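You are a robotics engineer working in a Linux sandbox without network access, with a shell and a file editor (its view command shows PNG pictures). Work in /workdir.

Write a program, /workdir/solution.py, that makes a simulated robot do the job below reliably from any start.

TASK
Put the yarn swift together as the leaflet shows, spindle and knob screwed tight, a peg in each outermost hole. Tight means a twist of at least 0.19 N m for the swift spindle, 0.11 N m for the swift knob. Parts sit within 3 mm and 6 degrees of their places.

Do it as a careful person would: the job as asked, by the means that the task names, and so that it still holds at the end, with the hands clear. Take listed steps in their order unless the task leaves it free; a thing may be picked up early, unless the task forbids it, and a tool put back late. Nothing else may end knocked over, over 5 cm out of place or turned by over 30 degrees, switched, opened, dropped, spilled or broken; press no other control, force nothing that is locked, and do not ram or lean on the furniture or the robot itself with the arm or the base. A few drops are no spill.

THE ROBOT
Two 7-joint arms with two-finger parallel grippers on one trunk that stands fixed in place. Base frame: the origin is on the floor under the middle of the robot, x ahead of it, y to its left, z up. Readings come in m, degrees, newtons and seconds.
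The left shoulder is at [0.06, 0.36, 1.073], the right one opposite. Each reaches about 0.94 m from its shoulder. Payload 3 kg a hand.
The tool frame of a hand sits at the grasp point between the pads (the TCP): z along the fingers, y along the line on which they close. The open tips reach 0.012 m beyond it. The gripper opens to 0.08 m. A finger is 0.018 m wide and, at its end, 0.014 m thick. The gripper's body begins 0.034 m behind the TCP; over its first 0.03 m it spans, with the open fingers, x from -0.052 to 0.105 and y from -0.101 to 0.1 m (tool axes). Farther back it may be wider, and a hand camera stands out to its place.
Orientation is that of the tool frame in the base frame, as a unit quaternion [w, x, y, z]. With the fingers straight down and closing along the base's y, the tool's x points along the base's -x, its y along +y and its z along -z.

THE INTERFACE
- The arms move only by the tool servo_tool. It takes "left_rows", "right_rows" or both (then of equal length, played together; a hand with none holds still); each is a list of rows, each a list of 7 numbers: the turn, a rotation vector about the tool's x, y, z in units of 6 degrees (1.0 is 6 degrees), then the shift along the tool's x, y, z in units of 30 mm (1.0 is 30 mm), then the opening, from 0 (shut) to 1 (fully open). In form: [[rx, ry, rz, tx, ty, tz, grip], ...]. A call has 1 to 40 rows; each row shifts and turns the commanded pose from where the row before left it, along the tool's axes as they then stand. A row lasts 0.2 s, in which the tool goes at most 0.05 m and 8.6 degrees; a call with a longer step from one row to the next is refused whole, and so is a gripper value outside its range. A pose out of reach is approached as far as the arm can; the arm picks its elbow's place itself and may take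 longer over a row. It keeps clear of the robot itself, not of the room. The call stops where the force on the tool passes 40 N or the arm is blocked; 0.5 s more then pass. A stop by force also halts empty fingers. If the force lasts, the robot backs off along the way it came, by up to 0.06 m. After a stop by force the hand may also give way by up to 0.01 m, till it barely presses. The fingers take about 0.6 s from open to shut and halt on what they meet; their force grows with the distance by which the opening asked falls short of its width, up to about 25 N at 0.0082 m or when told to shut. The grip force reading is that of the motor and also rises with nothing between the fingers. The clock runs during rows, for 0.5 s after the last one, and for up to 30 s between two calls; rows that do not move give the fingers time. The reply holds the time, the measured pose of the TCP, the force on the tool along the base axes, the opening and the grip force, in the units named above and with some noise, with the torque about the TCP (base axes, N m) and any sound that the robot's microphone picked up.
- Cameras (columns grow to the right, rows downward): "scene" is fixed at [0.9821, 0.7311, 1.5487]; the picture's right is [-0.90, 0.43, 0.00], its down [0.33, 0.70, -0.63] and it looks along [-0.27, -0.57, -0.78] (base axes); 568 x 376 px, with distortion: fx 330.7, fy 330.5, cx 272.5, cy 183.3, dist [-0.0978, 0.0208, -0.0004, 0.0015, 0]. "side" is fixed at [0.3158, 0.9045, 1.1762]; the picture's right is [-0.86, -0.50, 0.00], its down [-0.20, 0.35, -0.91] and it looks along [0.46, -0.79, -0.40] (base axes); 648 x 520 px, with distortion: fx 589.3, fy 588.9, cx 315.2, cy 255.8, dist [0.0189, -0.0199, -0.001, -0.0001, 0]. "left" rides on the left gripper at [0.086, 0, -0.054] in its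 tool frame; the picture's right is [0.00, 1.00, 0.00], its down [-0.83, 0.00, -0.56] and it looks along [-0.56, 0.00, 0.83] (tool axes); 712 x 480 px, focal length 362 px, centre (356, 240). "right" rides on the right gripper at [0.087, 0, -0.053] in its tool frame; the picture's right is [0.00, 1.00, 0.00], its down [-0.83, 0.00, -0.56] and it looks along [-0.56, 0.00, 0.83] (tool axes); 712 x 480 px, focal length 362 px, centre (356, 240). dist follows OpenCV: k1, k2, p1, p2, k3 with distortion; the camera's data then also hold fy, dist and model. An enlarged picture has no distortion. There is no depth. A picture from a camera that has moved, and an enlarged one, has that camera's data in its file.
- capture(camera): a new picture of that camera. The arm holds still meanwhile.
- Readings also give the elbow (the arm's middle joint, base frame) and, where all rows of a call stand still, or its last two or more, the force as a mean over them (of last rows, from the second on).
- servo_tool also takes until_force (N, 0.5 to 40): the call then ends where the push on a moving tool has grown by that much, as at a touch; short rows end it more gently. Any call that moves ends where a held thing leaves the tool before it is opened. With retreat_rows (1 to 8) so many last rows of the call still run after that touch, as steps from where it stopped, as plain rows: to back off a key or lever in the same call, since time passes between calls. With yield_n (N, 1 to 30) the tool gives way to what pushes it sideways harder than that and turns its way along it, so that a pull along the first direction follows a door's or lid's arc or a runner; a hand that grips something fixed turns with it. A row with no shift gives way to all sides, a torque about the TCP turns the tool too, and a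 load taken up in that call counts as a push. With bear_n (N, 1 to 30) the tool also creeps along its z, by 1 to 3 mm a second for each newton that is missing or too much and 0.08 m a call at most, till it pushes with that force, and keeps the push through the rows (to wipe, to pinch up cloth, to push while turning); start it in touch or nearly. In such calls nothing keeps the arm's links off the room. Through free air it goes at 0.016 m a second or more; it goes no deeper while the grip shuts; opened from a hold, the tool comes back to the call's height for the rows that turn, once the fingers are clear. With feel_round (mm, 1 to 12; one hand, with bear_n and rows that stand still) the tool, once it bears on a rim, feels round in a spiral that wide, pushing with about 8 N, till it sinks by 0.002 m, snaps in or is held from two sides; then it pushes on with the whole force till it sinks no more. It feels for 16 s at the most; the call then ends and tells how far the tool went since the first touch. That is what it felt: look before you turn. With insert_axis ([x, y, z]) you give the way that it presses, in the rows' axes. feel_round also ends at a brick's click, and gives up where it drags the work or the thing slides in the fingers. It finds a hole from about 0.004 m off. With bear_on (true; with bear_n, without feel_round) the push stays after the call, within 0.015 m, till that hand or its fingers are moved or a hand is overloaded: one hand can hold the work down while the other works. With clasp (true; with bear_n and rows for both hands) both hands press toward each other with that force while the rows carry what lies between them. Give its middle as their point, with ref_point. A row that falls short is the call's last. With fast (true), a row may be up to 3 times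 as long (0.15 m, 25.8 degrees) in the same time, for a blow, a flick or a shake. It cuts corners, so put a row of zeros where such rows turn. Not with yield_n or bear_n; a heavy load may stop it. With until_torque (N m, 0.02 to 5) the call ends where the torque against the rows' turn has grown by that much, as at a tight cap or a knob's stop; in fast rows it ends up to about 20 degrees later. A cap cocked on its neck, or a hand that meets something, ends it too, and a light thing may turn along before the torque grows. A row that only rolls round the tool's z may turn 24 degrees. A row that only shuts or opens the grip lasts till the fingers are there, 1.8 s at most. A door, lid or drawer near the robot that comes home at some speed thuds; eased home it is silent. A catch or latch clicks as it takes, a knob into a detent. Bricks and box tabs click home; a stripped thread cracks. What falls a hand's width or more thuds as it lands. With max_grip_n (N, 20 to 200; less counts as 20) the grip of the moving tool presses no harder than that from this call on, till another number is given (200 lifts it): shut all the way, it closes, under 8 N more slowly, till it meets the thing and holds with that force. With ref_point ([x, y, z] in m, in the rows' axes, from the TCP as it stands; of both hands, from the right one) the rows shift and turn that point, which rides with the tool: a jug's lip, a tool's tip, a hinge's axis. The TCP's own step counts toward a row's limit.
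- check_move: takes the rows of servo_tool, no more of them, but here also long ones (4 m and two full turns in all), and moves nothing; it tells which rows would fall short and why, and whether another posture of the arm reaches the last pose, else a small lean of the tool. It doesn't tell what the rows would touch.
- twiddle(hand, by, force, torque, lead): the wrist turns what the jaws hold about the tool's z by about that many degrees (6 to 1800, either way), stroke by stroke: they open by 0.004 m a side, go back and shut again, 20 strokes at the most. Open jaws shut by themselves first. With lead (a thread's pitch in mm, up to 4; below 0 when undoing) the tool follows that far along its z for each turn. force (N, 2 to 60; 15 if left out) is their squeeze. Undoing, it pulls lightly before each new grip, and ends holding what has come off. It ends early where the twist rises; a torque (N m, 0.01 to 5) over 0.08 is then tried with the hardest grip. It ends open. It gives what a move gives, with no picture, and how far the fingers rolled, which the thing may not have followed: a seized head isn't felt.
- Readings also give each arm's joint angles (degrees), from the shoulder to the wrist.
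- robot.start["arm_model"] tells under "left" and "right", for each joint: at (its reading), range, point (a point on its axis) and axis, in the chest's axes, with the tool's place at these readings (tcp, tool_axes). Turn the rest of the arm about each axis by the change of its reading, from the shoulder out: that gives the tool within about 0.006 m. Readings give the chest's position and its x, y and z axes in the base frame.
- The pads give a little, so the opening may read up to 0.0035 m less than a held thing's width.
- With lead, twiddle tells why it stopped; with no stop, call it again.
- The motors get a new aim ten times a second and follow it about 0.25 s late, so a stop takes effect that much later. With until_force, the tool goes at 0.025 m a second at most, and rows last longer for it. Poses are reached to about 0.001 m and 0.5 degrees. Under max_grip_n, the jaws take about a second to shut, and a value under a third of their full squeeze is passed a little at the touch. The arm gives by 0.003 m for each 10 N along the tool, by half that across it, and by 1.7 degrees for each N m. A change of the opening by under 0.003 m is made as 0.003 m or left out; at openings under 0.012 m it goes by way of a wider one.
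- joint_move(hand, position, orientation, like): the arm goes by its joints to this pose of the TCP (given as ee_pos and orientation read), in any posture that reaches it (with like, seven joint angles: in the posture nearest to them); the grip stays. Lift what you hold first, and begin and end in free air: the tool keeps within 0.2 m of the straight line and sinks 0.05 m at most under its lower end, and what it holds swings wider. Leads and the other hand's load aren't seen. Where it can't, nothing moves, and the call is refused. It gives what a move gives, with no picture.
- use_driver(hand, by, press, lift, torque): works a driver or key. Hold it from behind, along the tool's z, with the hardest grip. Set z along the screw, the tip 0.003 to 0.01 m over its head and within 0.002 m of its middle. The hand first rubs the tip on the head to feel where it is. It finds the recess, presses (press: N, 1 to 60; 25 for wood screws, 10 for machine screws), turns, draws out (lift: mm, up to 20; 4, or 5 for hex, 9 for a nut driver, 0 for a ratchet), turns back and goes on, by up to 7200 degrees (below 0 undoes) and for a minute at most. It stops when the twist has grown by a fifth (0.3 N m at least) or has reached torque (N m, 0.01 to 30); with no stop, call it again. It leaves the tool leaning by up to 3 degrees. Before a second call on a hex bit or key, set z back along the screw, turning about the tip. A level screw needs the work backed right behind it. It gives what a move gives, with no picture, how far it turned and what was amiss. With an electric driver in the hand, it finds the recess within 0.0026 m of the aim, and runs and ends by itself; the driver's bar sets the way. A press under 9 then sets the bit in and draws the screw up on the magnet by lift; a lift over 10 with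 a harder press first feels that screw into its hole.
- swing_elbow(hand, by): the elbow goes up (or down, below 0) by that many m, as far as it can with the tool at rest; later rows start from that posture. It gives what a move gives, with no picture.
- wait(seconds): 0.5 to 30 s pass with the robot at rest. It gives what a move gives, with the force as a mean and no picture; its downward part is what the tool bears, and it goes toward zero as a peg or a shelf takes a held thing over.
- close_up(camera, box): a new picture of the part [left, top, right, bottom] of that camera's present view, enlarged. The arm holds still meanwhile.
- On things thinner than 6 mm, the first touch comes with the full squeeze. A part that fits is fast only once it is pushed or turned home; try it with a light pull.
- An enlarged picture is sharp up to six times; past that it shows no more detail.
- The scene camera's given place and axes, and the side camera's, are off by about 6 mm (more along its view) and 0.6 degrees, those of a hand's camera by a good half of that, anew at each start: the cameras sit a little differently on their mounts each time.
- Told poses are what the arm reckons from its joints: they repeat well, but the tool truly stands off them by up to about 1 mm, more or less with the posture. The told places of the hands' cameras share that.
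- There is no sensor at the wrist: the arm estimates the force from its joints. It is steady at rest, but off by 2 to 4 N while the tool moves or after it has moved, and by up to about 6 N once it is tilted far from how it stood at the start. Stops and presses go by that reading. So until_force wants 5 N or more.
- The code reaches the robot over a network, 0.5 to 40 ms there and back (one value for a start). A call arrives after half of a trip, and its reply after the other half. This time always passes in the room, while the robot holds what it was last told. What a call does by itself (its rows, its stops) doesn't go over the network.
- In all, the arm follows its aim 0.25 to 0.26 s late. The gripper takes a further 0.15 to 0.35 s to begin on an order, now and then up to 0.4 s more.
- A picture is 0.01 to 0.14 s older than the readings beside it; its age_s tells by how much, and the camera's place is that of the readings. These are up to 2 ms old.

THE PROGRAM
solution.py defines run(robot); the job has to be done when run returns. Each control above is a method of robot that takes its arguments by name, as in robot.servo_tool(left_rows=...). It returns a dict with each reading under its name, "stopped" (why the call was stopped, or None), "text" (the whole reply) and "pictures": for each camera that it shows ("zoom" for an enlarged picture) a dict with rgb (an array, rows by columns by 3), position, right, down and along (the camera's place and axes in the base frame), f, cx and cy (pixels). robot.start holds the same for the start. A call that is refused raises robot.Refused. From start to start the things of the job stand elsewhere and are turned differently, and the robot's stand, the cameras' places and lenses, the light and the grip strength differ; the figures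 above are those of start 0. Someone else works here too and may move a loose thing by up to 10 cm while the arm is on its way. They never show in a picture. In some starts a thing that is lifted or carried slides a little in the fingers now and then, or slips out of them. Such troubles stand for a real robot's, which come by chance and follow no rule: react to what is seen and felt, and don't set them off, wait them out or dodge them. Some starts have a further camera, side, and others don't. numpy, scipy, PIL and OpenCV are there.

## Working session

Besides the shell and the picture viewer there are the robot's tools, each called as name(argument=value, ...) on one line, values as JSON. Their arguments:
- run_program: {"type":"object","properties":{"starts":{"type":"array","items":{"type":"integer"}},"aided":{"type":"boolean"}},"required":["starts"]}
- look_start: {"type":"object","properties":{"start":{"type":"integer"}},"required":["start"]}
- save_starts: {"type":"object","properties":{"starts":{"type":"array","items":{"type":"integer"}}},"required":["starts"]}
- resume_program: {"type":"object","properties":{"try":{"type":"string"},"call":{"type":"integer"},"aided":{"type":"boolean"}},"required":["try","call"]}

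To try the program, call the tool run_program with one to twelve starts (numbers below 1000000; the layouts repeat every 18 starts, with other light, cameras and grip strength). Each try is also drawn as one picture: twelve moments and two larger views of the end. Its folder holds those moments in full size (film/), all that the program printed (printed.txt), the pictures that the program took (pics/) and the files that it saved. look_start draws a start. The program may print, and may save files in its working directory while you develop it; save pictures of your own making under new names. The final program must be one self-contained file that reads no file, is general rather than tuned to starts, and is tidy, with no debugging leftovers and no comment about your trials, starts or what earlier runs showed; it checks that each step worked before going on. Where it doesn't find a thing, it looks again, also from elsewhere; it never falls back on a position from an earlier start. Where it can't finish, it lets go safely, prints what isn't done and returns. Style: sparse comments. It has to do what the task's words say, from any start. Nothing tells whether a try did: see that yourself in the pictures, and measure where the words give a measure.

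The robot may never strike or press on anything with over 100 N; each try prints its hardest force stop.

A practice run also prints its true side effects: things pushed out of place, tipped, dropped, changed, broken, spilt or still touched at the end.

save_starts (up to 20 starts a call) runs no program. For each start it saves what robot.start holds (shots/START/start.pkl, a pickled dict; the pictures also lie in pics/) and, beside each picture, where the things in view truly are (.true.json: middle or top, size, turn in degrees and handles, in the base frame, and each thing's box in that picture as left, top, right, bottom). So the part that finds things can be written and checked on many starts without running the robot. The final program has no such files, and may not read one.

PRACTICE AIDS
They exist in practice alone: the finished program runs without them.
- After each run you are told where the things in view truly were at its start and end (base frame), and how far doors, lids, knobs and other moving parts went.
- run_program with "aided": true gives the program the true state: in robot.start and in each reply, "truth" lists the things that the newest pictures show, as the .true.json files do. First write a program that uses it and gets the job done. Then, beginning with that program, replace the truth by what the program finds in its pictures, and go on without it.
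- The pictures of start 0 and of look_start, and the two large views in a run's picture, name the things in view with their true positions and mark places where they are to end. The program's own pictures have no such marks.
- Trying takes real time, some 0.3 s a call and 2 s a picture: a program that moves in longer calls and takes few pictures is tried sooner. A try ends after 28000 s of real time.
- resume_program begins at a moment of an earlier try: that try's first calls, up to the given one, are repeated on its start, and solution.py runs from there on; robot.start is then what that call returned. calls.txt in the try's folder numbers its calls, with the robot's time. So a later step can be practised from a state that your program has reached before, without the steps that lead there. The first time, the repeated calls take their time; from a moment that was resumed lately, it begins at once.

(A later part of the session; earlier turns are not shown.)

```bash
cd /workdir; cat dev/src/c_arm.py dev/src/d_plan.py dev/src/e_scene.py
```

```text
# ---------------------------------------------------------------- the arms

class Arm:
    def __init__(self, robot, side):
        self.robot, self.side = robot, side
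        self.load, self.held, self.width = None, None, 0.0
        self.lens, self.white = np.eye(4), np.ones(3)
        start, model = robot.start, robot.start['arm_model'][side]
        chest = pose(np.array(start['chest axes']).T, start['chest position'])
        self.at, self.limits = np.radians(model['at']), np.radians(model['range'])
        self.pivots, self.axes = carry(chest, np.array(model['point'])), unit(np.array(model['axis']) @ chest[:3, :3].T)
        self.tcp = chest @ pose(np.array(model['tool_axes']).T, model['tcp'])
        self.sign = 1 if side == 'left' else -1
        self.rest = flat(0.47, self.sign * 0.44, TOP + 0.3) @ DOWN
        self.read(start)
        self.mount = inv(self.T) @ camera_pose(start['pictures'][side])
        self.grip = min(1.0, self.opening / 0.08)

    def read(self, reply):
        w, x, y, z = reply[self.side + '_orientation']
        self.T = pose(Rotation.from_quat([x, y, z, w]).as_matrix(), reply[self.side + '_ee_pos'])
        self.opening = reply[self.side + '_grip_width']
        if self.load:
            part, self.load.T = self.load, self.T @ self.held
            if self.opening < self.width - 4.5 * MM:
                part.T, self.load = part.lay, None
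                raise Trouble(f'the {part.kind} slipped out of the fingers')
        return reply

    def mid_roll(self, T):
        """The roll about the vertical in the middle of the wrist's travel, at this place (degrees)."""
        out = T[:3, 3] - 0.2 * T[:3, 2] - self.pivots[0]
        return np.degrees(self.sign * self.limits[6].mean() + np.arctan2(out[1], out[0]))

    def angles(self, T):
        """Roll about the vertical, within the wrist's travel, and the lean of the fingers (degrees)."""
        tilt, middle = swing(-Z, T[:3, 2]), self.mid_roll(T)
        roll = middle + wrap(heading(inv(tilt) @ T @ DOWN) - middle)
        return np.r_[roll, Rotation.from_matrix(tilt[:3, :3]).as_rotvec(degrees=True)[:2]]

    def strain(self, poses):
        """How hard each tool pose is on the arm: 0 when easy, infinite when out of reach."""
        poses = np.asarray(poses).reshape(-1, 4, 4)
        n, strain = len(poses), np.full(len(poses), np.inf)
        out = poses[:, :3, 3] - 0.21 * poses[:, :3, 2] - self.pivots[0]
        near = norm(out, axis=1) < 0.81
        if not near.any():
            return strain
        poses, out, n = poses[near], out[near], near.sum()
        azimuth = np.arctan2(out[:, 1], out[:, 0])
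        x = poses[:, :3, 0] - (poses[:, 2, 0] / (poses[:, 2, 2] - 1.001))[:, None] * (poses[:, :3, 2] - Z)
        middle = self.limits[6].mean()
        easy = np.tile(np.radians([0.0, 30, 0, 100, 0, 50, 0]), (n, 1))
        easy[:, 0] = -self.sign * azimuth
        easy[:, 6] = middle + wrap(self.sign * (np.arctan2(-x[:, 1], -x[:, 0]) - azimuth) - middle, 2 * np.pi)
        lo, hi = self.limits[:, 0] + np.radians([5, 5, 5, 24, 5, 7, 5]), self.limits[:, 1] - np.radians(5)
        q = np.clip(easy, lo, hi)
        skews = np.cross(np.eye(3), self.axes[:, None])
        for i in range(22):
            R, t, J = np.tile(np.eye(3), (n, 1, 1)), np.zeros((n, 3)), np.zeros((n, 6, 7))
            for j, (K, pivot, axis) in enumerate(zip(skews, self.pivots, self.axes)):
                J[:, :3, j], J[:, 3:, j] = R @ pivot + t, R @ axis
                a = (q[:, j] - self.at[j])[:, None, None]
                R = R @ (np.eye(3) + np.sin(a) * K + (1 - np.cos(a)) * (K @ K))
                t = J[:, :3, j] - R @ pivot
            p = R @ self.tcp[:3, 3] + t
            J[:, :3] = np.cross(J[:, 3:], p[:, :, None] - J[:, :3], axis=1)
            J[:, 3:] *= 0.25
            miss = Rotation.from_matrix(poses[:, :3, :3] @ (R @ self.tcp[:3, :3]).transpose(0, 2, 1)).as_rotvec()
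            miss = np.hstack([poses[:, :3, 3] - p, 0.25 * miss])
            pull = 0.2 * (easy - q) * [1, 1, 1, 0, 1, 1, 0] * (i < 14)
            free = miss[..., None] - J @ pull[..., None]
            step = (J.transpose(0, 2, 1) @ np.linalg.solve(J @ J.transpose(0, 2, 1) + 3e-4 * np.eye(6), free))[..., 0]
            q = np.clip(q + np.clip(step + pull, -0.4, 0.4), lo, hi)
        slack = np.degrees(np.minimum(q - lo, hi - q))
        cost = (np.maximum(0, 1 - slack / [20, 20, 20, 30, 20, 20, 15]) ** 2).sum(1) * 3
        strain[near] = np.where(norm(miss, axis=1) < MM, cost, np.inf)
        return strain

    def path(self, a, b, stride=0.04, degrees=8.0):
        """Poses from a to b on a straight line, rolling the way that the wrist can."""
        first, last = self.angles(a), self.angles(b)
        if Rotation.from_matrix((inv(a) @ b)[:3, :3]).magnitude() < 0.4:
            last[0] = first[0] + wrap(last[0] - first[0])
        change = last - first
        n = int(max(1, np.ceil(norm(b[:3, 3] - a[:3, 3]) / stride), np.ceil((abs(change[0]) + norm(change[1:])) / degrees)))
        poses = []
        for t in np.arange(1, n + 1) / n:
            roll, *tilt = first + t * change
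            place = a[:3, 3] + t * (b[:3, 3] - a[:3, 3])
            poses.append(twist(np.r_[place, np.radians(tilt), 0]) @ turn(Z, roll) @ DOWN)
        return poses

    def row(self, step=np.eye(4)):
        rotation = Rotation.from_matrix(step[:3, :3]).as_rotvec(degrees=True)
        return [float(v) for v in (*rotation / 6, *step[:3, 3] / 0.03, self.grip)]

    def play(self, rows, **options):
        """Plays the rows and returns why they stopped, if they did."""
        for i in range(0, len(rows), 40):
            stopped = self.read(self.robot.servo_tool(**{self.side + '_rows': rows[i:i + 40]}, **options))['stopped']
            if stopped:
                return stopped
        return None

    def follow(self, poses, rest=0, **options):
        steps = [inv(a) @ b for a, b in zip([self.T] + poses, poses)]
        return self.play([self.row(step) for step in steps] + [self.row()] * rest, **options)

    def go(self, goal, stride=0.04, degrees=8.0, rest=0, **options):
        return self.follow(self.path(self.T, goal, stride, degrees), rest, **options)

    def off(self, goal):
        """Distance to a pose, with a degree counted as a millimetre."""
        return max(norm(goal[:3, 3] - self.T[:3, 3]),
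                   np.degrees(Rotation.from_matrix((inv(goal) @ self.T)[:3, :3]).magnitude()) * MM)

    def settle(self, goal, within=0.3 * MM, tries=4):
        for _ in range(tries):
            if self.off(goal) < within or self.go(goal, 0.02, rest=1):
                break

    def rise(self, height):
        return self.go(shift(z=height) @ self.T, 0.015)

    def roll(self, degrees):
        n = int(abs(degrees) / 20) + 1
        self.play([self.row(turn(Z, -degrees / n))] * n)

    def jaws(self, opening):
        self.grip = float(np.clip(opening / 0.08, 0, 1))
        self.play([self.row()] * 2)

    def clamp(self, width):
        self.jaws(0)
        if not -3.5 * MM < self.opening - width < 1.5 * MM:
            raise Trouble('the fingers did not close on the part')

    def release(self, opening):
        self.load = None
        self.jaws(opening)

    def look(self, *details):
        """A picture, followed by an enlargement for each set of points."""
        self.play([self.row()])
        views = [View(self.robot.capture(camera=self.side)['pictures'][self.side], self)]
        for points in details:
            pixels, size = views[0].project(points)[0], views[0].size
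            lo, hi = np.clip(pixels.min(0) - 20, 0, size), np.clip(pixels.max(0) + 20, 0, size)
            half = size * np.clip(((hi - lo) / size).max(), 0.25, 0.6) / 2
            middle = np.clip((lo + hi) / 2, half, size - half)
            box = [int(v) for v in (*middle - half, *middle + half)]
            views.append(View(self.robot.close_up(camera=self.side, box=box)['pictures']['zoom'], self))
        return views


# ---------------------------------------------------------------- choosing grips

LIFT, GAPE = 0.055, 0.012  # how high the hand hovers, and how much wider than a part it opens


def gaps(poses, boxes, obstacles, far=0.03):
    """For each pose, the least room between boxes that ride on it and the obstacles (up to far)."""
    (A, a), (B, b) = ([np.array(column) for column in zip(*group)] for group in (boxes, obstacles))
    room, back = np.full(len(poses), far), inv(B)
    for first in range(0, len(poses), 200):
        A_ = poses[first:first + 200, None] @ A
        t = np.tensordot(A_[..., 3], back[:, :3], (2, 2))
        n, i, j = np.nonzero(norm(np.maximum(np.abs(t) - b, 0), axis=-1) < far + norm(a, axis=1)[:, None])
        R = (back[j, :3, :3] @ A_[n, i, :3, :3]).transpose(0, 2, 1)
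        crossed = unit(np.cross(np.eye(3)[:, None, None], R)).transpose(1, 0, 2, 3).reshape(-1, 9, 3)
        axes = np.concatenate([np.broadcast_to(np.eye(3), R.shape), R, crossed], 1)
        apart = np.abs(axes @ t[n, i, j, :, None]) - np.abs(axes) @ b[j, :, None]
        apart -= np.abs(axes @ R.transpose(0, 2, 1)) @ a[i, :, None]
        np.minimum.at(room, first + n, apart.max((1, 2)))
    return room


def lowest(poses, boxes):
    corners = np.vstack([carry(T, SIGNS * half) for T, half in boxes])
    return (poses[:, 2, :3] @ corners.T).min(1) + poses[:, 2, 3]


def costs(arm, poses, opening, obstacles):
    """What it costs to bring the hand down to each of the poses; infinite where that can't be done."""
    hand, cost = fingers(opening) + PALM, np.full(len(poses), np.inf)
    at = np.flatnonzero((poses[:, 2, 2] < -0.55) & (lowest(poses, hand) > TOP + 0.8 * MM))
    strain = arm.strain(poses[at])
    at, strain = at[np.isfinite(strain)], strain[np.isfinite(strain)]
    T = poses[at]
    room = np.min([gaps(shift(z=z) @ T, hand, obstacles, 0.015) for z in (0, LIFT / 2, LIFT)], 0)
    twisted = np.sqrt(np.abs(3 - (T[:, :3, :3] * arm.T[:3, :3]).sum((1, 2))))
    away = np.minimum(1, norm(T[:, :2, 3] - arm.T[:2, 3], axis=1) / 0.04 + 2 * twisted) + 0.1 * twisted
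    awkward = 4 * (1 + T[:, 2, 2]) + 8 * np.abs(T[:, 2, 1]) + 4 * (1 - room / 0.015) ** 2
    cost[at] = np.where(room > 2.5 * MM, strain + awkward + away, np.inf)
    return cost


class Grip:
    """The tool's pose in a part's axes: at x and z (mm), tilted about the closing line and drawn back."""

    def __init__(self, width, x, z, tilt, back=0):
        self.width, self.tilt = width * MM, tilt
        self.T = shift(x * MM, 0, z * MM) @ turn(Y, tilt) @ DOWN @ shift(z=-back * MM)
        self.cost = (x / 55) ** 2 + back / 4 + (tilt / 40) ** 2 * (abs(tilt) < 80)

    def shows_middle(self):
        x, _, z = inv(self.T)[:3, 3]
        return 8 < np.degrees(np.arctan2(0.086 - x, 0.069 + z)) < 60


def bar_grips(width):
    grips = [Grip(width, s * x, 5.5, tilt, back) for s in (-1, 1) for x in (36, 50, 70, 90, 110)
             for tilt in (-42, -34, -25, -12, 0, 12, 25, 34) for back in (0, 2)]
    return [grip for grip in grips if grip.shows_middle()]


TILTS = (0, -12, 12, -25, 25, -45, 45)
SHAFT, COLLAR_GRIP = Grip(8, 0, 10.7, 0), Grip(26, 0, -5.3, 38, 2)
GRIPS = {
    'base': bar_grips(40), 'foot': bar_grips(40), 'lower arm': bar_grips(32), 'upper arm': bar_grips(32),
    'ring': [Grip(36, 0, z, tilt, 1) for tilt in TILTS for z in (6, 2)],
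    'knob': [Grip(29.7, 0, 3.5, tilt, back) for tilt in TILTS + (-90, 90, -135, 135) for back in (1, 4)],
    'peg': [Grip(14, 0, 20, tilt) for tilt in TILTS[:5]] + [Grip(14, 0, z, s * tilt, 7) for s in (-1, 1)
                                                            for z, tilt in ((14, 48), (5, 90))],
    'spindle': [SHAFT] + [Grip(26, 0, -15.3, s * tilt, back) for s in (-1, 1) for tilt in (80, 102, 112, 125, 140)
                          for back in (1, 3)],
}


def alike(kind, T):
    """The poses that are the same to the part as this one."""
    if kind in BARS:
        return np.array([T, T @ turn(Z, 180)])
    axis, frames = T[:3, 2], []
    for up in (axis, -axis)[:1 + (kind == 'ring')]:
        tilt = np.degrees(np.arccos(np.clip(up[2], -1, 1)))
        upright = flat(*T[:3, 3], np.degrees(np.arctan2(up[1], up[0]))) @ turn(Y, tilt) if tilt > 7 else shift(*T[:3, 3])
        frames += [upright @ turn(Z, a) for a in range(0, 360, 15)]
    return np.array(frames)


def table(arm, kind, places, grips, obstacles):
    """For each place of the part and each grip, the cost of the best tool pose, and that pose."""
    poses = np.array([alike(kind, T) for T in places])[:, None] @ np.array([grip.T for grip in grips])[:, None]
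    cost = np.zeros(poses.shape[:3])
    for width in {grip.width for grip in grips}:
        at = [grip.width == width for grip in grips]
        cost[:, at] = costs(arm, poses[:, at].reshape(-1, 4, 4), width + GAPE, obstacles).reshape(cost[:, at].shape)
    best = np.take_along_axis(poses, cost.argmin(2)[..., None, None, None], 2)[:, :, 0]
    return cost.min(2) + [grip.cost / 2 for grip in grips], best


Move = namedtuple('Move', 'cost arm grip pick place seat')


# ---------------------------------------------------------------- what stands where

STEPS = ('foot', 'spindle', 'ring', 'lower arm', 'upper arm', 'knob', 'peg', 'peg', 'peg', 'peg')
HEIGHT = {'foot': 0, 'spindle': 0.0333, 'ring': 0.035, 'lower arm': 0.054, 'upper arm': 0.054, 'knob': 0.075}
ENTRY = {'foot': 0.022, 'spindle': 0.016, 'ring': 0.0465, 'lower arm': 0.0265, 'upper arm': 0.018, 'knob': 0.008,
         'peg': 0.012}  # height over its seat at which a part first meets the swift
THREAD = {'spindle': 0.005, 'knob': 0.007}
ROTOR = ('lower arm', 'upper arm', 'peg')


class Scene:
    def __init__(self, arms):
        self.arms, self.board, self.rack, self.base = arms, Part('board'), Part('rack'), Part('base')
        self.stand, self.rotor, self.loose = [self.base], [], [Part(kind) for kind in STEPS]

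    def parts(self, *but):
        return [p for p in (self.rack, *self.stand, *self.rotor, *self.loose) if p.T is not None and p not in but]

    def obstacles(self, *but):
        """The parts, and round the board the room that the leaflet and other things on the table may take."""
        slope = self.board.T @ shift(0.215, 0, -0.01) @ turn(Y, 32)
        sides = [span(-400, 400, s * 390, s * 600, -9, h) for s, h in ((1, 45), (-1, -8))]
        return bulk(self.parts(*but)) + placed(sides, self.board.T) + placed([span(0, 99, -450, 450, 0, 340)], slope)

    def arrange(self):
        """Sets the swift level, and its rotor on the spindle."""
        for group, z in ((self.stand, 0.011), (self.rotor, 0.065)):
            if group:
                fix = flat(*self.base.p[:2], TOP + z, heading(group[0].T)) @ inv(group[0].T)
                for part in group:
                    part.T = fix @ part.T

    def spin(self):
        return heading(inv(self.base.T) @ self.rotor[0].T) if self.rotor else 0.0

    def seats(self, kind):
        if kind == 'peg':
            holes = [bar_.T @ shift(x, 0, 0.042) for bar_ in self.rotor[:2] for x in (-0.16, 0.16)]
            return [T for T in holes if all(norm(T[:3, 3] - peg.p) > 0.03 for peg in self.rotor[2:])]
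        return [self.base.T @ flat(0, 0, HEIGHT[kind], {'foot': 90, 'upper arm': 90 + self.spin()}.get(kind, 0))]

    def seat_of(self, part):
        """The free seat nearest to the part, turned as the part is, as far as the seat allows."""
        seat = min(self.seats(part.kind), key=lambda T: norm(T[:3, 3] - part.p))
        if part.kind in BARS:
            return max(alike(part.kind, seat), key=lambda T: T[:3, 0] @ part.T[:3, 0])
        return pose((swing(part.T[:3, 2], seat[:3, 2]) @ part.T)[:3, :3], seat[:3, 3])

    def misfit(self, part):
        """How far the part is beside and over its seat, and turned from it (degrees)."""
        off = inv(self.seat_of(part)) @ part.T
        return norm(off[:2, 3]), off[2, 3], np.degrees(Rotation.from_matrix(off[:3, :3]).magnitude())

    def add(self, part):
        self.arrange()
        part.T = self.seat_of(part)
        self.loose.remove(part)
        (self.rotor if part.kind in ROTOR else self.stand).append(part)

    def ghosts(self, *kinds):
        return [Part(kind, self.seats(kind)[0]) for kind in kinds if any(p.kind == kind for p in self.loose)]

    def sockets(self, kind):
        """Poses in the rack's free holes."""
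        holes = [self.rack.T @ shift(x, 0, {'peg': 0.045, 'spindle': 0.0383}[kind]) for x in np.arange(-0.12, 0.13, 0.06)]
        return [T for T in holes if all(norm(T[:2, 3] - p.p[:2]) > 0.02 for p in self.parts(self.rack))]

    def free_places(self, part):
        """Poses in which the part could be laid down on the board, clear of all else and of the swift to be."""
        kind = part.kind
        turns = {'ring': [np.eye(4)], 'knob': [np.eye(4)] + [turn(Z, a) @ turn(Y, 90) for a in range(0, 360, 90)] * int(lean(part.T) > 120)}
        tilt = {'spindle': 102, 'peg': 87}.get(kind, 0)
        turns = turns.get(kind) or [turn(Z, a) @ turn(Y, tilt) for a in range(0, 360 if tilt else 180, 45)]
        spots = [carry(self.board.T, np.array([x, y, 0])) for x in np.arange(-0.15, 0.11, 0.05) for y in np.arange(-0.25, 0.31, 0.05)]
        poses = np.array([shift(*spot[:2], rest_height(kind, R)) @ R for spot in spots for R in turns])
        poses = poses[[overhang(self.board, carry(T, part.shape.corners)).max() == 0 for T in poses]]
        room = gaps(poses, part.shape.bulk, self.obstacles(part) + bulk(self.ghosts('foot') * (kind != 'foot')), 0.06)
        best = np.argsort(norm(poses[:, :2, 3] - self.board.p[:2] + (0.12, 0.08), axis=1) - 5 * room)
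        return list(poses[[i for i in best if room[i] > 0.015][:12 * len(turns) + 12]])

    def refit(self, views, reach=5):
        """Fits the swift to the views. Returns how well it fits where its parts are to be seen."""
        self.arrange()
        others, before, scores = self.parts(), self.base.T, []
        search(Body(self.stand, (9,) * 6), views[:1], others, (reach, reach, 0, 0, 0, reach / 2))
        scores.append(refine(Body(self.stand, (3, 3, 1.5, 0.25, 0.25, 2)), views, others))
        for part in self.rotor:
            part.T = self.base.T @ inv(before) @ part.T
        if self.rotor:
            search(Body(self.rotor, (9,) * 6), views[:1], others, (0, 0, 0, 0, 0, 2 * reach))
            scores.append(refine(Body(self.rotor, (1.5, 1.5, 1.5, 0.7, 0.7, 3)), views, others))
        return share(np.concatenate(scores), 40)

    def refit_load(self, arm, views):
        """Finds how the part lies between the fingers. Returns how well it fits."""
        part, others, tool = arm.load, self.parts(), views[0].tool
        frame = tool @ turn(Y, np.degrees(np.arctan2(arm.held[0, 2], arm.held[2, 2])))
        best, facets = (0.0, tool @ arm.held), 15 * (part.kind in THREAD)
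        for slide in (0, 5, 14):
            if best[0] < 0.8 - slide / 100:
                part.T = tool @ arm.held
                search(Body([part], (9,) * 6, frame), views[:1], others, (slide, 0, slide, 0, 2 * slide, 0))
                search(Body([part], (9,) * 6, part.T), views, others, (0, 0, 0, 0, 0, facets))
                score = share(refine(Body([part], (1.5, 0.3, 1.5, 0.7, 2, 0.7 + facets), frame), views, others))
                best = max(best, (score - slide / 200, part.T), key=lambda b: b[0])
        arm.held = inv(tool) @ best[1]
        part.T = arm.T @ arm.held
        return best[0]

    def find(self, part, views):
        """Finds a loose part anew, unless it is still where it was."""
        if part.T is None or locate(part, views, self.parts(), 8) < 0.72:
            part.T = None
            if part.kind in BARS:
                score, T = find_bar(part.kind, views, self.parts(), self.board)
            else:
                sockets = self.sockets(part.kind) if part.kind in ('peg', 'spindle') else []
                score, T = find_small(part.kind, views, self.parts(), self.board, sockets)
            part.T = T if score > 0.6 else None
        part.lay = part.T

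    def take_in(self, views):
        """Brings all places up to date from pictures of the whole board."""
        if self.board.T is None:
            self.board.T = find_board(views)
            self.rack.T = self.board.T @ shift(y=-0.33)
            body = Body([self.board, self.rack], (20, 20, 0.1, 0.01, 0.01, 2))
            search(body, views, [], (20, 20, 0, 0, 0, 1))
            if share(fit(body, views, [], (8, 6, 4, 3))[1]) < 0.35:
                self.board.T = self.rack.T = None
                raise Trouble('the board was not found')
        grid = np.array([(x, y, 0) for x in np.arange(-0.18, 0.19, 0.02) for y in np.arange(-0.3, 0.36, 0.02)])
        wood = carry(self.board.T, grid)
        for arm in self.arms:
            own = [view for view in views if view.arm is arm]
            colours = [view.sample(view.rgb, view.project(wood[view.open_to(wood, [])])[0][None])[0] for view in own]
            arm.white = np.median(np.vstack(colours), 0) if own else arm.white
        for view in views:
            anchor(view, [self.board, self.rack], self.parts())
        if len(self.stand) == 1:
            self.find(self.base, views)
        elif self.refit(views, 12) < 0.5:
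            raise Trouble('the swift is not where it was')
        if self.base.T is None:
            raise Trouble('the base was not found')
        self.arrange()
        for part in sorted(self.loose, key=lambda p: (p.kind not in BARS, p.kind != 'peg')):
            self.find(part, views)
```

```bash
cd /workdir; cat dev/src/f_job.py
```

```text
# ---------------------------------------------------------------- the job

STROKE = 280  # degrees that the wrist turns in one go
RECEIVE = turn(X, -60) @ turn(Z, -90) @ DOWN


class Job:
    def __init__(self, robot):
        self.left, self.right = self.arms = Arm(robot, 'left'), Arm(robot, 'right')
        self.scene, self.surveys, self.calibrated = Scene(self.arms), 0, set()
        self.loose_thread = None

    # ---- moving about

    def travel(self, arm, goal, opening=None, alone=True):
        """Goes to the pose over all that is in the way, as low as is safe."""
        for other in self.arms:
            if alone and other is not arm and other.off(other.rest) > 0.03:
                self.travel(other, other.rest, alone=False)
        boxes = fingers(max(arm.opening, opening or 0)) + PALM + (placed(arm.load.shape.bulk, arm.held) if arm.load else [])
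        for z in np.arange(min(arm.T[2, 3], goal[2, 3]), TOP + 0.36, 0.012):
            a, b = (shift(z=max(0, z - T[2, 3])) @ T for T in (arm.T, goal))
            way = np.array(arm.path(a, b, 0.025 if arm.load else 0.04))
            if self.scene.board.T is None:
                if z > TOP + 0.25:
                    break
            elif min(gaps(way, boxes, self.scene.obstacles(arm.load)).min(), lowest(way, boxes).min() - TOP) > 0.016:
                break
        if opening is not None:
            arm.grip = min(1.0, opening / 0.08)
        stopped = arm.follow(arm.path(arm.T, a, 0.025) + list(way) + arm.path(b, goal, 0.025))
        if not stopped and arm.off(goal) > 3 * MM:
            stopped = arm.go(goal)
        if stopped or arm.off(goal) > 6 * MM:
            raise Trouble(f'the {arm.side} hand did not get where it was to go')

    def descend(self, arm, goal):
        """Brings the open hand down round a part."""
        arm.go(shift(z=0.03) @ goal, 0.02)
        for height in (0.008, 0):
            if arm.go(shift(z=height) @ goal, 0.004, until_force=8) and arm.off(goal) > 2 * MM:
                raise Trouble('the fingers met something on their way down')

    def survey(self):
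        """Looks at the whole board with both hands; each time from somewhat other places."""
        views, (dx, dy) = [], [(0, 0), (-0.04, 0.04), (0.02, -0.04), (-0.08, 0)][self.surveys % 4]
        self.surveys += 1
        for arm, stops in zip(self.arms, ([(0.59, 0.33, 1.06, 0), (0.73, 0.46, 1.02, -90)],
                                          [(0.59, -0.03, 1.06, 0), (0.73, -0.19, 1.02, 90)])):
            for stop in stops:
                self.travel(arm, shift(dx, dy) @ flat(*stop) @ DOWN, 0.08)
                arm.jaws(0.08)
                views += arm.look()
                if calibrate(views[-1]) > 0.7:
                    self.calibrated.add(arm)
        if len(self.calibrated) < 2:
            raise Trouble('a hand camera does not show the fingers clearly')
        self.scene.take_in(views)

    # ---- planning

    def meeting(self):
        """The left hand's pose when it takes the spindle over."""
        return shift(*self.scene.board.p + (-0.12, -0.07, 0.145)) @ RECEIVE

    def stroke_start(self, arm, T):
        """The upright tool pose at this place from which the wrist can turn a whole stroke clockwise."""
        upright = shift(*T[:3, 3]) @ DOWN
        return shift(*T[:3, 3]) @ turn(Z, arm.mid_roll(upright) + STROKE / 2) @ DOWN

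    def seat_table(self, arm, part, seats):
        """Like table, for the part's seats. Threaded parts need an upright hand, or else the other hand."""
        grips, obstacles = GRIPS[part.kind], self.scene.obstacles(part)
        if part.kind not in THREAD:
            return table(arm, part.kind, seats, grips, obstacles)
        cost, poses = np.full((1, len(grips)), np.inf), np.zeros((1, len(grips), 4, 4))
        for i, grip in enumerate(grips):
            if grip.tilt == 0:
                poses[0, i] = self.stroke_start(arm, seats[0] @ grip.T)
                cost[0, i] = arm.strain(poses[0, i])[0] + grip.cost
            elif part.kind == 'spindle' and arm is self.right:
                spindle = self.meeting() @ inv(SHAFT.T)
                T = min((spindle @ turn(Z, a) @ grip.T for a in (0, 180)), key=lambda T: T[2, 2])
                taker = placed(fingers(SHAFT.width + GAPE) + PALM, self.meeting())
                room = gaps(T[None], fingers(grip.width + GAPE) + PALM, taker + obstacles)[0]
                poses[0, i], cost[0, i] = T, arm.strain(T)[0] + 4 * (1 - room / 0.03) ** 2 if room > 3 * MM else np.inf
        return cost, poses

    def route(self, part, seats, aside=False):
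        """The first move on the best way to a seat. Where needed (or with aside) the way leads over free places."""
        scene, grips = self.scene, GRIPS[part.kind]
        rows = [[table(arm, part.kind, [part.T], grips, scene.obstacles(part)) for arm in self.arms],
                [self.seat_table(arm, part, seats) for arm in self.arms]]
        direct = min((here[0] + there[0]).min() for here, there in zip(*rows))
        places = scene.free_places(part) if aside or direct > 16 else []
        if places:
            later = scene.ghosts('foot', 'lower arm', 'upper arm') if part.kind == 'knob' else scene.ghosts('foot')
            obstacles = scene.obstacles(part) + bulk([p for p in later if p.kind != part.kind])
            rows.append([table(arm, part.kind, places, grips, obstacles) for arm in self.arms])
        cost, poses = (np.concatenate([np.concatenate([t[i] for t in row], 1) for row in rows]) for i in (0, 1))
        left = np.r_[np.inf, np.zeros(len(seats)), np.full(len(places), np.inf)]
        for _ in range(2):
            left[1:] = np.minimum(left, 6 + (cost + (cost + left[:, None]).min(0)).min(1))[1:]
        if aside:
            left[1:1 + len(seats)] = np.inf
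        total = cost[0] + cost + left[:, None]
        goal, i = np.unravel_index(total.argmin(), total.shape)
        return Move(total[goal, i], self.arms[i // len(grips)], grips[i % len(grips)], poses[0, i], poses[goal, i],
                    goal <= len(seats))

    def hindrance(self, part):
        """A loose part that lies where this one is to go, or that couldn't be taken once it is there."""
        scene = self.scene
        ghosts = {'foot': scene.ghosts('foot'), 'lower arm': scene.ghosts('lower arm', 'upper arm')}.get(part.kind)
        for other in scene.loose if ghosts else ():
            if other is not part and other.T is not None and norm(other.p - scene.base.p) < 0.3:
                if gaps(other.T[None], other.shape.bulk, bulk(ghosts))[0] < 8 * MM:
                    return other
                obstacles = scene.obstacles(other, part) + bulk(ghosts)
                if other.kind not in BARS and min(table(arm, other.kind, [other.T], GRIPS[other.kind], obstacles)[0].min()
                                                  for arm in self.arms) > 8:
                    return other
        return None

    # ---- taking and placing

    def fetch(self, part, seats, aside=False):
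        """Picks the part up and returns the move that it is held for."""
        scene, looks = self.scene, 0
        while True:
            move = self.route(part, seats, aside)
            if np.isinf(move.cost):
                raise Trouble(f'there is no way to take the {part.kind}')
            arm, hover = move.arm, shift(z=LIFT) @ move.pick
            if looks and arm.off(hover) < 0.012:
                break
            self.travel(arm, hover, move.grip.width + GAPE)
            looks += 1
            if locate(part, arm.look(), scene.parts(), 6) < 0.55 or looks > 4:
                raise Trouble(f'the {part.kind} is not where it was')
            part.lay = part.T
        self.descend(arm, move.pick)
        arm.clamp(move.grip.width)
        x, _, z = (inv(arm.T) @ move.pick)[:3, 3]
        arm.load, arm.held, arm.width = part, shift(x, 0, z) @ inv(move.grip.T), move.grip.width
        arm.rise(LIFT)
        return move

    def check_load(self, arm):
        part = arm.load
        if self.scene.refit_load(arm, arm.look(*[carry(part.T, part.shape.corners)] * (part.kind not in BARS))) < 0.5:
            raise Trouble(f'the {part.kind} is not to be seen between the fingers')

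    def lay_down(self, arm, place):
        """Lays the held part down in this pose."""
        part = arm.load
        self.travel(arm, shift(z=0.03) @ place @ inv(arm.held))
        self.scene.refit_load(arm, arm.look())
        if part.kind not in BARS:
            place = pose((swing(part.T[:3, 2], place[:3, 2]) @ part.T)[:3, :3], place[:3, 3])
        arm.go(shift(z=0.008) @ place @ inv(arm.held), 0.01)
        arm.go(shift(z=-0.5 * MM) @ place @ inv(arm.held), 0.0015, until_force=6)
        arm.release(arm.width + GAPE)
        part.T = part.lay = place
        arm.rise(LIFT)

    def hand_over(self, move):
        giver, taker, part = self.right, self.left, self.right.load
        self.travel(giver, move.place)
        self.check_load(giver)
        spindle = self.meeting() @ inv(SHAFT.T)
        goal = pose((swing(part.T[:3, 2], spindle[:3, 2]) @ part.T)[:3, :3], spindle[:3, 3]) @ inv(giver.held)
        if gaps(goal[None], fingers(giver.width + GAPE) + PALM, placed(fingers(0.03) + PALM, self.meeting()))[0] < MM:
            raise Trouble('the spindle has turned between the fingers')
        giver.settle(goal, 0.6 * MM)
        self.travel(taker, shift(y=0.08) @ self.meeting() @ shift(z=-0.07), 0.03, alone=False)
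        goal = part.T @ inv(spindle) @ self.meeting()
        goal = shift(*carry(part.T, SHAFT.T[:3, 3])) @ swing(spindle[:3, 2], part.T[:3, 2]) @ RECEIVE
        taker.go(goal @ shift(z=-0.05))
        for back in (0.01, 0):
            if taker.go(goal @ shift(z=-back), 0.005, until_force=8):
                taker.go(goal @ shift(z=-0.08))
                raise Trouble('the hands met in passing the spindle')
        try:
            taker.clamp(SHAFT.width)
        except Trouble:
            taker.jaws(0.03)
            taker.go(goal @ shift(z=-0.08))
            raise
        giver.release(giver.width + 2 * GAPE)
        taker.load, taker.held, taker.width = part, inv(SHAFT.T), SHAFT.width
        giver.go(giver.T @ shift(z=-0.07))
        self.travel(giver, giver.rest, alone=False)

    def align(self, arm):
        """Looks at the held part and its seat together."""
        scene, part = self.scene, arm.load
        end = part.shape.corners[part.shape.corners[:, 2] < (-0.03 if part.kind == 'peg' else 0.012)]
        if part.kind in BARS:
            end = SIGNS * (0.025, 0.025, 0.011)
        views = arm.look(np.vstack([carry(part.T, end), carry(shift(z=min(ENTRY[part.kind], 0.02)) @ scene.seat_of(part), end)]))
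        if scene.refit_load(arm, views) < 0.5:
            raise Trouble(f'the {part.kind} is not to be seen between the fingers')
        if scene.refit(views) < 0.5:
            raise Trouble('the swift is not where it was')

    def over_seat(self, arm, height):
        return shift(z=height) @ self.scene.seat_of(arm.load) @ inv(arm.held)

    def mate(self, arm, place):
        """Brings the held part down on its seat, or on the start of its thread."""
        scene, part = self.scene, arm.load
        entry, end = ENTRY[part.kind], THREAD.get(part.kind, 0)
        self.travel(arm, shift(z=entry + 0.025) @ place)
        for attempt in range(4):
            self.align(arm)
            goal = self.over_seat(arm, end)[None]
            room = gaps(goal, fingers(arm.width + GAPE / 2) + PALM, scene.obstacles(part))[0]
            if room < 0 or lowest(goal, fingers(arm.width) + PALM)[0] < TOP - MM or np.isinf(arm.strain(goal)[0]):
                raise Trouble(f'the {part.kind} has turned between the fingers')
            arm.go(self.over_seat(arm, entry + 0.012), 0.01)
            arm.go(self.over_seat(arm, entry + 0.008), 0.004)
            self.align(arm)
            for height in (0.005, 0.0035, 0.002):
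                arm.go(self.over_seat(arm, entry + height), 0.003)
            goal = self.over_seat(arm, end - (0.0015 if end else 0.0005))
            for _ in range(3):
                if not arm.go(goal, 0.0015, until_force=6) or arm.T[2, 3] - goal[2, 3] < 2.5 * MM:
                    break
                if attempt or arm.T[2, 3] - goal[2, 3] < entry - 3 * MM:
                    arm.play([arm.row()] * 2, bear_n=8, feel_round=2 + attempt)
                    goal = shift(*arm.T[:2, 3] - goal[:2, 3]) @ goal
                else:
                    break
            self.align(arm)
            beside, over, turned_ = scene.misfit(part)
            if beside < 2 * MM and over < end + 2.5 * MM and turned_ < (2.5 if part.kind in BARS else 6):
                return
            arm.rise(entry + 0.02 - over)
        raise Trouble(f'the {part.kind} does not go into its place')

    def gauge(self, arm, part, slack=1):
        """Looks where a part that was let go sits on the swift. Returns its misfit."""
        scene, before = self.scene, self.scene.seat_of(part)
        views = arm.look(carry(part.T, SIGNS * 0.025 if part.kind in BARS else part.shape.corners))
        if scene.refit(views) < 0.5:
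            raise Trouble('the swift is not where it was')
        part.T = scene.seat_of(part) @ inv(before) @ part.T
        facets = 15 * (part.kind in THREAD)
        search(Body([part], (9,) * 6, part.T), views[:1], scene.parts(), (0, 0, 2.5, 0, 0, 0))
        search(Body([part], (9,) * 6, part.T), views, scene.parts(), (0, 0, 0, 0, 0, facets))
        body = Body([part], (0.4 * slack, 0.4 * slack, 2, slack, slack, 1 + facets))
        if share(refine(body, views, scene.parts())) < 0.5:
            raise Trouble(f'the {part.kind} has not stayed on the swift')
        part.lay = part.T
        return scene.misfit(part)

    # ---- screwing

    def orbit(self, arm, axis, degrees, step, press, **options):
        """Turns the hand clockwise about the upright through axis, down the thread and pressed down by press."""
        start, n = arm.T, int(np.ceil(degrees / step))
        poses = [shift(z=-press * k) @ start for k in (0.5, 1, 1)]
        arm.follow(poses)
        arc = [shift(z=-a / 360 * MM) @ about(axis, turn(Z, -a)) @ arm.T for a in np.arange(1, n + 1) * degrees / n]
        for first in range(0, n, 40):
            last = arc[first - 1] if first else arm.T
            rows = [arm.row(inv(a) @ b) for a, b in zip([last] + arc[first:first + 39], arc[first:first + 40])]
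            stopped = arm.play(rows, **options)
            if stopped:
                return stopped
        return None

    def screw(self, arm, part, grip):
        """Screws the part down, stroke by stroke, till it is on its seat and goes no further."""
        scene, height, still = self.scene, THREAD[part.kind], 0
        for _ in range(24):
            if arm.load:
                axis = part.p
            else:
                goal = self.stroke_start(arm, shift(*part.p) @ grip.T)
                arm.settle(goal, 0.4 * MM, 3)
                arm.clamp(grip.width)
                axis = arm.T[:3, 3] + arm.T[:3, 0] * ((part.p - arm.T[:3, 3]) @ arm.T[:3, 0])
            stopped = self.orbit(arm, axis, STROKE, 8, 2 * MM, until_torque=0.3)
            arm.release(grip.width + GAPE)
            part.T = shift(z=height - 0.4 * MM) @ scene.seat_of(part)
            goal = self.stroke_start(arm, shift(*part.p) @ grip.T)
            arm.go(shift(*goal[:3, 3]) @ turn(Z, arm.angles(arm.T)[0]) @ DOWN)
            arm.roll(arm.angles(goal)[0] - arm.angles(arm.T)[0])
            before, height = height, self.gauge(arm, part)[1]
            still = still + 1 if before - height < 0.3 * MM else 0
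            if height < 0.8 * MM and still >= (2 if stopped else 1):
                arm.rise(LIFT)
                return
            if still > 4:
                break
        raise Trouble(f'the {part.kind} does not go down its thread')

    def tighten(self, part):
        """The smooth shaft slips too soon: takes the collar, holds the base down by it and turns it home."""
        scene = self.scene
        for press in (5 * MM, 7 * MM, 8 * MM):
            starts = alike(part.kind, scene.seat_of(part)) @ COLLAR_GRIP.T
            cost = [sum(costs(arm, about(part.p, turn(Z, -a)) @ starts, COLLAR_GRIP.width + GAPE, scene.obstacles(part))
                        for a in (0, 25, 50)) for arm in self.arms]
            side, i = np.unravel_index(np.argmin(cost), np.shape(cost))
            if np.isinf(cost[side][i]):
                raise Trouble('the collar is out of reach')
            arm, before = self.arms[side], part.p.copy()
            self.travel(arm, shift(z=LIFT) @ starts[i], COLLAR_GRIP.width + GAPE)
            self.gauge(arm, part)
            start, turned_ = shift(*scene.seat_of(part)[:3, 3] - before) @ starts[i], heading(scene.base.T)
            self.descend(arm, start)
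            arm.clamp(COLLAR_GRIP.width)
            self.orbit(arm, part.p, 50, 2, press, until_torque=0.45)
            arm.release(COLLAR_GRIP.width + GAPE)
            arm.rise(LIFT)
            if scene.refit(arm.look(), 20) > 0.5 and abs(wrap(heading(scene.base.T) - turned_)) < 8:
                return
        raise Trouble('the base turns along with the spindle')

    # ---- the rotor

    def turn_rotor(self, degrees):
        """Pushes the rotor round with an arm of it between the open fingers."""
        scene, grips = self.scene, [Grip(32, s * x, 6, tilt) for s in (-1, 1) for x in (60, 80, 100) for tilt in (0, -15, 15)]
        scene.arrange()
        starts = np.array([T @ grip.T for bar_ in scene.rotor[:2] for T in alike(bar_.kind, bar_.T) for grip in grips])
        riders = bulk(scene.rotor[2:] + scene.stand[-1:])
        crowded = np.where(gaps(starts, fingers(0.032 + GAPE) + PALM, riders) > 4 * MM, 0, np.inf)
        arc = [about(scene.base.p, turn(Z, a)) for a in np.linspace(0, degrees, int(abs(degrees) / 3) + 2)]
        cost = [crowded + sum(costs(arm, T @ starts, 0.032 + GAPE, scene.obstacles(*scene.rotor)) for T in arc[::5] + arc[-1:])
                for arm in self.arms]
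        side, i = np.unravel_index(np.argmin(cost), np.shape(cost))
        if np.isinf(cost[side][i]):
            raise Trouble('the rotor is out of reach')
        arm, held, aim = self.arms[side], inv(scene.rotor[0].T) @ starts[i], scene.spin() + degrees
        self.travel(arm, shift(z=LIFT) @ starts[i], 0.032 + GAPE)
        if scene.refit(arm.look()) < 0.5:
            raise Trouble('the swift is not where it was')
        start, degrees = scene.rotor[0].T @ held, wrap(aim - scene.spin())
        self.descend(arm, start)
        arm.jaws(0.035)
        arm.follow([about(scene.base.p, turn(Z, a)) @ start for a in np.linspace(0, degrees, int(abs(degrees) / 3) + 2)])
        done = about(scene.base.p, turn(Z, wrap(arm.angles(arm.T)[0] - arm.angles(start)[0])))
        for part in scene.rotor:
            part.T = done @ part.T
        arm.jaws(0.032 + GAPE)
        arm.rise(LIFT)
        if scene.refit(arm.look()) < 0.5:
            raise Trouble('the swift is not where it was')
        scene.arrange()

    def handy_holes(self):
        """The free outer holes that the hand at the rack reaches well, after turning the rotor if there is none."""
        for _ in range(3):
            seats = self.scene.seats('peg')
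            cost = table(self.right, 'peg', seats, GRIPS['peg'][:5], self.scene.obstacles())[0].min(1)
            if cost.min() < 7:
                return [seat for seat, c in zip(seats, cost) if c < 7]
            self.turn_rotor(90)
        return self.scene.seats('peg')

    # ---- the steps

    def step(self):
        """Does the next thing that is to be done, and checks it."""
        scene = self.scene
        scene.arrange()
        kind = scene.loose[0].kind
        known = [p for p in scene.loose if p.kind == kind and p.T is not None]
        if not known:
            raise Trouble(f'the {kind} was not found')
        seats = self.handy_holes() if kind == 'peg' else scene.seats(kind)
        part = min(known, key=lambda p: (lean(p.T) > 20, p.p[0]))
        other = self.hindrance(part)
        move = self.fetch(other, scene.seats(other.kind), True) if other else self.fetch(part, seats)
        arm, grip, place = move.arm, move.grip, move.place
        if not move.seat:
            self.lay_down(arm, place @ inv(grip.T))
            return
        if kind == 'spindle' and grip is not SHAFT:
            self.hand_over(move)
            arm, grip, place = self.left, SHAFT, self.stroke_start(self.left, seats[0] @ SHAFT.T)
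        self.mate(arm, place)
        if kind in THREAD:
            self.screw(arm, part, grip)
            if kind == 'spindle':
                self.tighten(part)
        else:
            arm.release(grip.width + GAPE)
            part.T = scene.seat_of(part)
            arm.rise(LIFT)
            beside, over, turned_ = self.gauge(arm, part, 2)
            if beside > 2.2 * MM or over > 2 * MM or turned_ > 5:
                raise Trouble(f'the {kind} is not down in its place')
        scene.add(part)

    def finish(self):
        for _ in range(3):
            if abs(wrap(self.scene.spin(), 180)) > 2:
                self.turn_rotor(-wrap(self.scene.spin(), 180))

    def let_go(self):
        """Frees both hands without dropping anything."""
        for arm in self.arms:
            if arm.load:
                self.lay_down(arm, arm.load.lay)
            elif arm.T[2, 3] < TOP + 0.2:
                arm.jaws(min(0.08, arm.opening + GAPE))
                arm.rise(LIFT)

    def park(self):
        for arm in self.arms:
            self.travel(arm, arm.rest, alone=False)


def run(robot):
    job, troubles, unsure = Job(robot), 0, True
    while troubles < 12:
        try:
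            if unsure:
                job.let_go()
                job.survey()
                unsure = False
            if job.scene.loose:
                job.step()
            else:
                job.finish()
                break
        except Trouble as trouble:
            print(f'Trying again: {trouble}.')
            troubles, unsure = troubles + 1, True
    job.let_go()
    job.park()
    if job.scene.loose:
        print('Not done:', ', '.join(part.kind for part in job.scene.loose))
```

```bash
cd /workdir; cat dev/logged.py dev/off.py dev/t10.py dev/t11.py dev/exp3.py; ls runs view shots | head -100
```

```text
import time as _time, pickle as _pickle
class Logged:
    def __init__(s, robot):
        s.r, s.start, s.Refused, s.n, s.t, s.truth = robot, robot.start, robot.Refused, 0, 0, robot.start.get('truth') or []
        s.f = open('trace.txt', 'w')
    def __getattr__(s, name):
        def call(**kw):
            r = getattr(s.r, name)(**kw); s.n += 1
            if r.get('truth'): s.truth = r['truth']
            o = f'{s.n} {name}'
            for side in ('left', 'right'):
                if side + '_rows' in kw or kw.get('hand') == side:
                    if side + '_ee_pos' in r:
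                        o += f" {side[0].upper()}{len(kw.get(side + '_rows', []))} p{np.round(np.array(r[side + '_ee_pos']) * 1000, 1).tolist()} F{r[side + '_wrist_force']} M{r[side + '_moment']} w{r[side + '_grip_width'] * 1000:.1f}/{r[side + '_finger_force']} q{[round(v) for v in r[side + '_joint angles']]} t{r['t']}"
                        s.t = r['t']
            o += ' ' + ' '.join(f'{k}={v}' for k, v in kw.items() if not k.endswith('_rows'))
            tail = [l for l in r['text'].split('\n') if not l.startswith(('t:', 'left_', 'right_', 'chest')) and 'stops so far' not in l and 'joints allow' not in l]
            if name not in ('capture', 'close_up'): o += ' | ' + ' | '.join(tail)
            s.f.write(o + '\n'); s.f.flush()
            return r
        return call
import glob,json,pickle,sys,os
for f in sorted(glob.glob('/workdir/dev/src/[a-y]_*.py')): exec(compile(open(f).read(),f,'exec'))
np.set_printoptions(precision=3,suppress=True,linewidth=170)
NAMES={'cross foot':'foot','swift spindle':'spindle','spacer ring':'ring','lower arm':'lower arm','upper arm':'upper arm','swift knob':'knob','swift base':'base','yarn peg':'peg','swift board':'board'}
class FakeArm:
    def __init__(s,side): s.side=side; s.lens=np.eye(4); s.mount=MOUNT[side]; s.white=np.ones(3); s.T=np.eye(4); s.opening=0.08
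def mount(pic,tool): return inv(tool)@pose(np.column_stack([pic[k] for k in('right','down','along')]),pic['position'])
def tool_of(r,side):
    q=r[side+'_orientation']; return pose(Rotation.from_quat([*q[1:],q[0]]).as_matrix(),r[side+'_ee_pos'])
_s=pickle.load(open('/workdir/shots/0/start.pkl','rb'))
MOUNT={k:mount(_s['pictures'][k],tool_of(_s,k)) for k in('left','right')}
def load_view(path,arm,opening=0.08):
    pic=json.load(open(path[:-4]+'.json')); pic['rgb']=cv2.imread(path)[...,::-1]
    arm.T=pose(np.column_stack([pic[k] for k in('right','down','along')]),pic['position'])@inv(MOUNT[arm.side]); arm.opening=opening
    return View(pic,arm)
def true_parts(s):
    T={}
    for f in glob.glob(f'/workdir/shots/{s%18}/pics/*.true.json'):
        for t in json.load(open(f))['things']:
            if t['name'] in NAMES: T[(t['name'],tuple(t['centre']))]=t
    out=[]
    for (n,c),t in sorted(T.items()):
        k=NAMES[n]
        if k=='board': continue
        if k=='base': out+=[Part('board',flat(c[0],c[1],TOP)),Part('rack',flat(c[0],c[1]-0.33,TOP))]
        out.append(Part(k,flat(*c,t['yaw']))); out[-1].true=t
    return out
def draw(view,parts,others=(),scale=1,colour=(0,255,0)):
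    im=np.ascontiguousarray(np.clip(view.rgb[...,::-1],0,255).astype(np.uint8)); im=cv2.resize(im,None,fx=scale,fy=scale,interpolation=cv2.INTER_CUBIC)
    for p in parts:
        if p.T is None: continue
        P,n=view.edges([p],list(parts)+list(others))
        if not len(P): continue
        gap,st=view.offsets(P,n,2)
        for (u,v),g,s_ in zip((view.project(P)[0]+0.5)*scale-0.5,gap,st):
            cv2.circle(im,(int(u*16),int(v*16)),12,colour if abs(g)<1.3 and s_>0.4 else (255,0,255),-1,cv2.LINE_AA,4)
    return im
exec(open('/workdir/dev/off.py').read())
import time
class R0: pass
def true_scene(s,J):
    sc=J.scene; tp=true_parts(s)
    for p in tp:
        t=getattr(p,'true',None)
        if p.kind in('board','rack','base'): getattr(sc,p.kind).T=p.T
        else:
            q=[q for q in sc.loose if q.kind==p.kind and q.T is None][0]; q.T=p.T
            if p.kind in('spindle','ring') and t['tilt']>5: q.T=POSES[s][p.kind]
    return sc
if not os.path.exists('/tmp/poses.pkl'):
    __name__='x'; exec(open('/workdir/dev/t6.py').read()); POSES={}
    for s in range(18):
        _,V=views_of(str(s)); tp=true_parts(s); board,rack=[p for p in tp if p.kind in('board','rack')]; POSES[s]={}
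        for v in V:
            anchor(v,[board,rack],[]); P=carry(board.T,np.random.uniform(-1,1,(900,3))*[0.19,0.36,0]); P=P[v.open_to(P,[])]
            if len(P): v.arm.white=np.median(v.sample(v.rgb,v.project(P)[0][None])[0],0); v.tint('red')
        for p in tp:
            if p.kind in('spindle','ring') and p.true['tilt']>5:
                sc,T=find_small(p.kind,V,[q for q in tp if q.kind in BARS+('rack','peg')],board); T[:3,3]=p.p; POSES[s][p.kind]=T; print(s,p.kind,sc,lean(T),p.true['tilt'])
    pickle.dump(POSES,open('/tmp/poses.pkl','wb'))
POSES=pickle.load(open('/tmp/poses.pkl','rb'))
def desc(m,part): return f"{m.arm.side[0].upper()} c{m.cost:.1f} x{m.grip.T[0,3]*1000:.0f} t{m.grip.tilt} r{m.arm.angles(m.pick)[0]:.0f}"+(f">{m.arm.angles(m.place)[0]:.0f}" if m.seat else f" ASIDE{m.place[:2,3].round(2)}")
for s in map(int,sys.argv[1:]):
    r=R0(); r.start=pickle.load(open(f'shots/{s}/start.pkl','rb')); J=Job(r); sc=true_scene(s,J); o=f'{s}: '; t0=time.time()
    for n in range(20):
        if not sc.loose: break
        kind=sc.loose[0].kind; part=min([p for p in sc.loose if p.kind==kind],key=lambda p:p.p[0])
        def tr(d):
            global o; o+=' SPIN'
            for p in sc.rotor: p.T=about(sc.base.p,turn(Z,d))@p.T
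        J.turn_rotor=tr
        seats=J.handy_holes() if kind=='peg' else sc.seats(kind)
        other=J.hindrance(part); m=J.route(other,sc.seats(other.kind),True) if other else J.route(part,seats); p=other or part
        if np.isinf(m.cost): o+=f' | {p.kind} IMPOSSIBLE'; 
        else: o+=f' | {p.kind[:3]} {desc(m,p)}'
        if np.isinf(m.cost) and other: other.T=None
        elif np.isinf(m.cost) or m.seat:
            part.T=m.place@inv(m.grip.T) if kind=='peg' else seats[0]; sc.add(part)
        else: p.T=m.place@inv(m.grip.T)
    print(o,'%.0fs'%(time.time()-t0),flush=True)
import sys; args=sys.argv[1:]; sys.argv=sys.argv[:1]
exec(open('/workdir/dev/t10.py').read())
s=int(args[0]); kind=args[1]
r=R0(); r.start=pickle.load(open(f'shots/{s}/start.pkl','rb')); J=Job(r); sc=true_scene(s,J)
while sc.loose[0].kind!=kind:
    p=sc.loose[0]; p.T=sc.seats(p.kind)[0]; sc.add(p)
part=sc.loose[0]; print(part.p,part.T[:3,2],[(p.kind,p.p[:2]) for p in sc.loose if p.kind in('knob','ring','spindle','upper arm')])
def why(T,g):
    hand=fingers(g.width+GAPE)+PALM; T=T[None]
    rooms={p.kind:gaps(T,hand,bulk([p]))[0] for p in sc.parts(part)[::-1] if p.kind!='peg'}; rooms['peg']=gaps(T,hand,bulk([p for p in sc.loose if p.kind=='peg']))[0]; rooms['out']=gaps(T,hand,sc.obstacles(*sc.parts()))[0]
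    return f"fl{(lowest(T,hand)[0]-TOP)*1000:.0f} L{J.left.strain(T)[0]:.1f} R{J.right.strain(T)[0]:.1f} "+' '.join(f'{k[:3]}{v*1000:.0f}' for k,v in rooms.items() if v<0.006)
for g in GRIPS[kind]:
    if kind in BARS:
        if abs(g.T[0,3])>float(args[2])*MM and g.cost*4%1!=-1 and abs(g.T[2,3]-0.0055)>1e-4:
            P=min(alike(kind,part.T)@g.T,key=lambda T:T[0,3]); Q=min(alike(kind,sc.seats(kind)[0])@g.T,key=lambda T:T[0,3])
            print(f'x{g.T[0,3]*1000:.0f} t{g.tilt}',why(P,g),'  ||  ',why(Q,g))
    else:
        P=min(alike(kind,part.T)@g.T,key=lambda T:T[2,2]); print(g.tilt,why(P,g))

def run(robot):
    robot=Logged(robot)
    L,R=Arm(robot,'left'),Arm(robot,'right')
    for a,poses in((L,[flat(0.6,0.33,1.06),flat(0.74,0.44,1.02,-90)]),(R,[flat(0.6,-0.03,1.06),flat(0.74,-0.19,1.02,90)])):
        for T in poses:
            T=T@DOWN
            st=a.strain([T])[0]; a.go(T); v=a.look()
            print(a.side,'strain %.1f off %.1f'%(st,a.off(T)*1000),'cal %.2f'%calibrate(v),(a.lens[:3,3]*1000).round(2),Rotation.from_matrix(a.lens[:3,:3]).as_rotvec(degrees=True).round(2))
        a.go(a.rest)
runs:
002_start0
003_start0
004_start0
005_start0
006_start0
007_start0
008_start0
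009_start0
010_start0
011_start0
012_start0
013_start0
014_start0
015_start0
016_start0
017_start0
018_start0
019_start0
020_start2
020_start5
020_start9
021_start2
022_start16
023_start12
023_start15
023_start6

shots:
0
1
10
11
12
13
14
15
16
17
2
3
4
5
6
7
8
9

view:
d0.png
d1.png
d10.png
d11.png
d12.png
d13.png
d14.png
d15.png
d16.png
d17.png
d2.png
d3.png
d4.png
d5.png
d6.png
d7.png
d8.png
d9.png
leaflet.png
s.png
scenes0.png
scenes1.png
```

```bash
cd /workdir; ls runs/008_start0/pics | sed -n 1,200p | tr '\n' ' '; cat runs/008_start0/pics/043_zoom.json; cat runs/008_start0/calls.txt | tail -12
```

```text
023_zoom.json 023_zoom.png 030_zoom.json 030_zoom.png 037_zoom.json 037_zoom.png 043_zoom.json 043_zoom.png 045_zoom.json 045_zoom.png 049_right.json 049_right.png 050_zoom.json 050_zoom.png 051_zoom.json 051_zoom.png 056_zoom.json 056_zoom.png 057_zoom.json 057_zoom.png {"position": [0.3158, 0.9045, 1.1762], "right": [-0.8646, -0.5024, 0.0], "down": [-0.2028, 0.349, -0.9149], "along": [0.4596, -0.7911, -0.4037], "f": 1579.3, "cx": 206.8, "cy": 526.6, "age_s": 0.055}35 41.2 s close_up
36 44.4 s servo_tool
37 44.4 s close_up
38 48.6 s servo_tool
39 52.4 s servo_tool
40 52.4 s capture
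41 52.5 s close_up
42 52.5 s close_up
43 59.3 s servo_tool
44 66.0 s servo_tool
45 66.1 s close_up
46 66.1 s close_up
```

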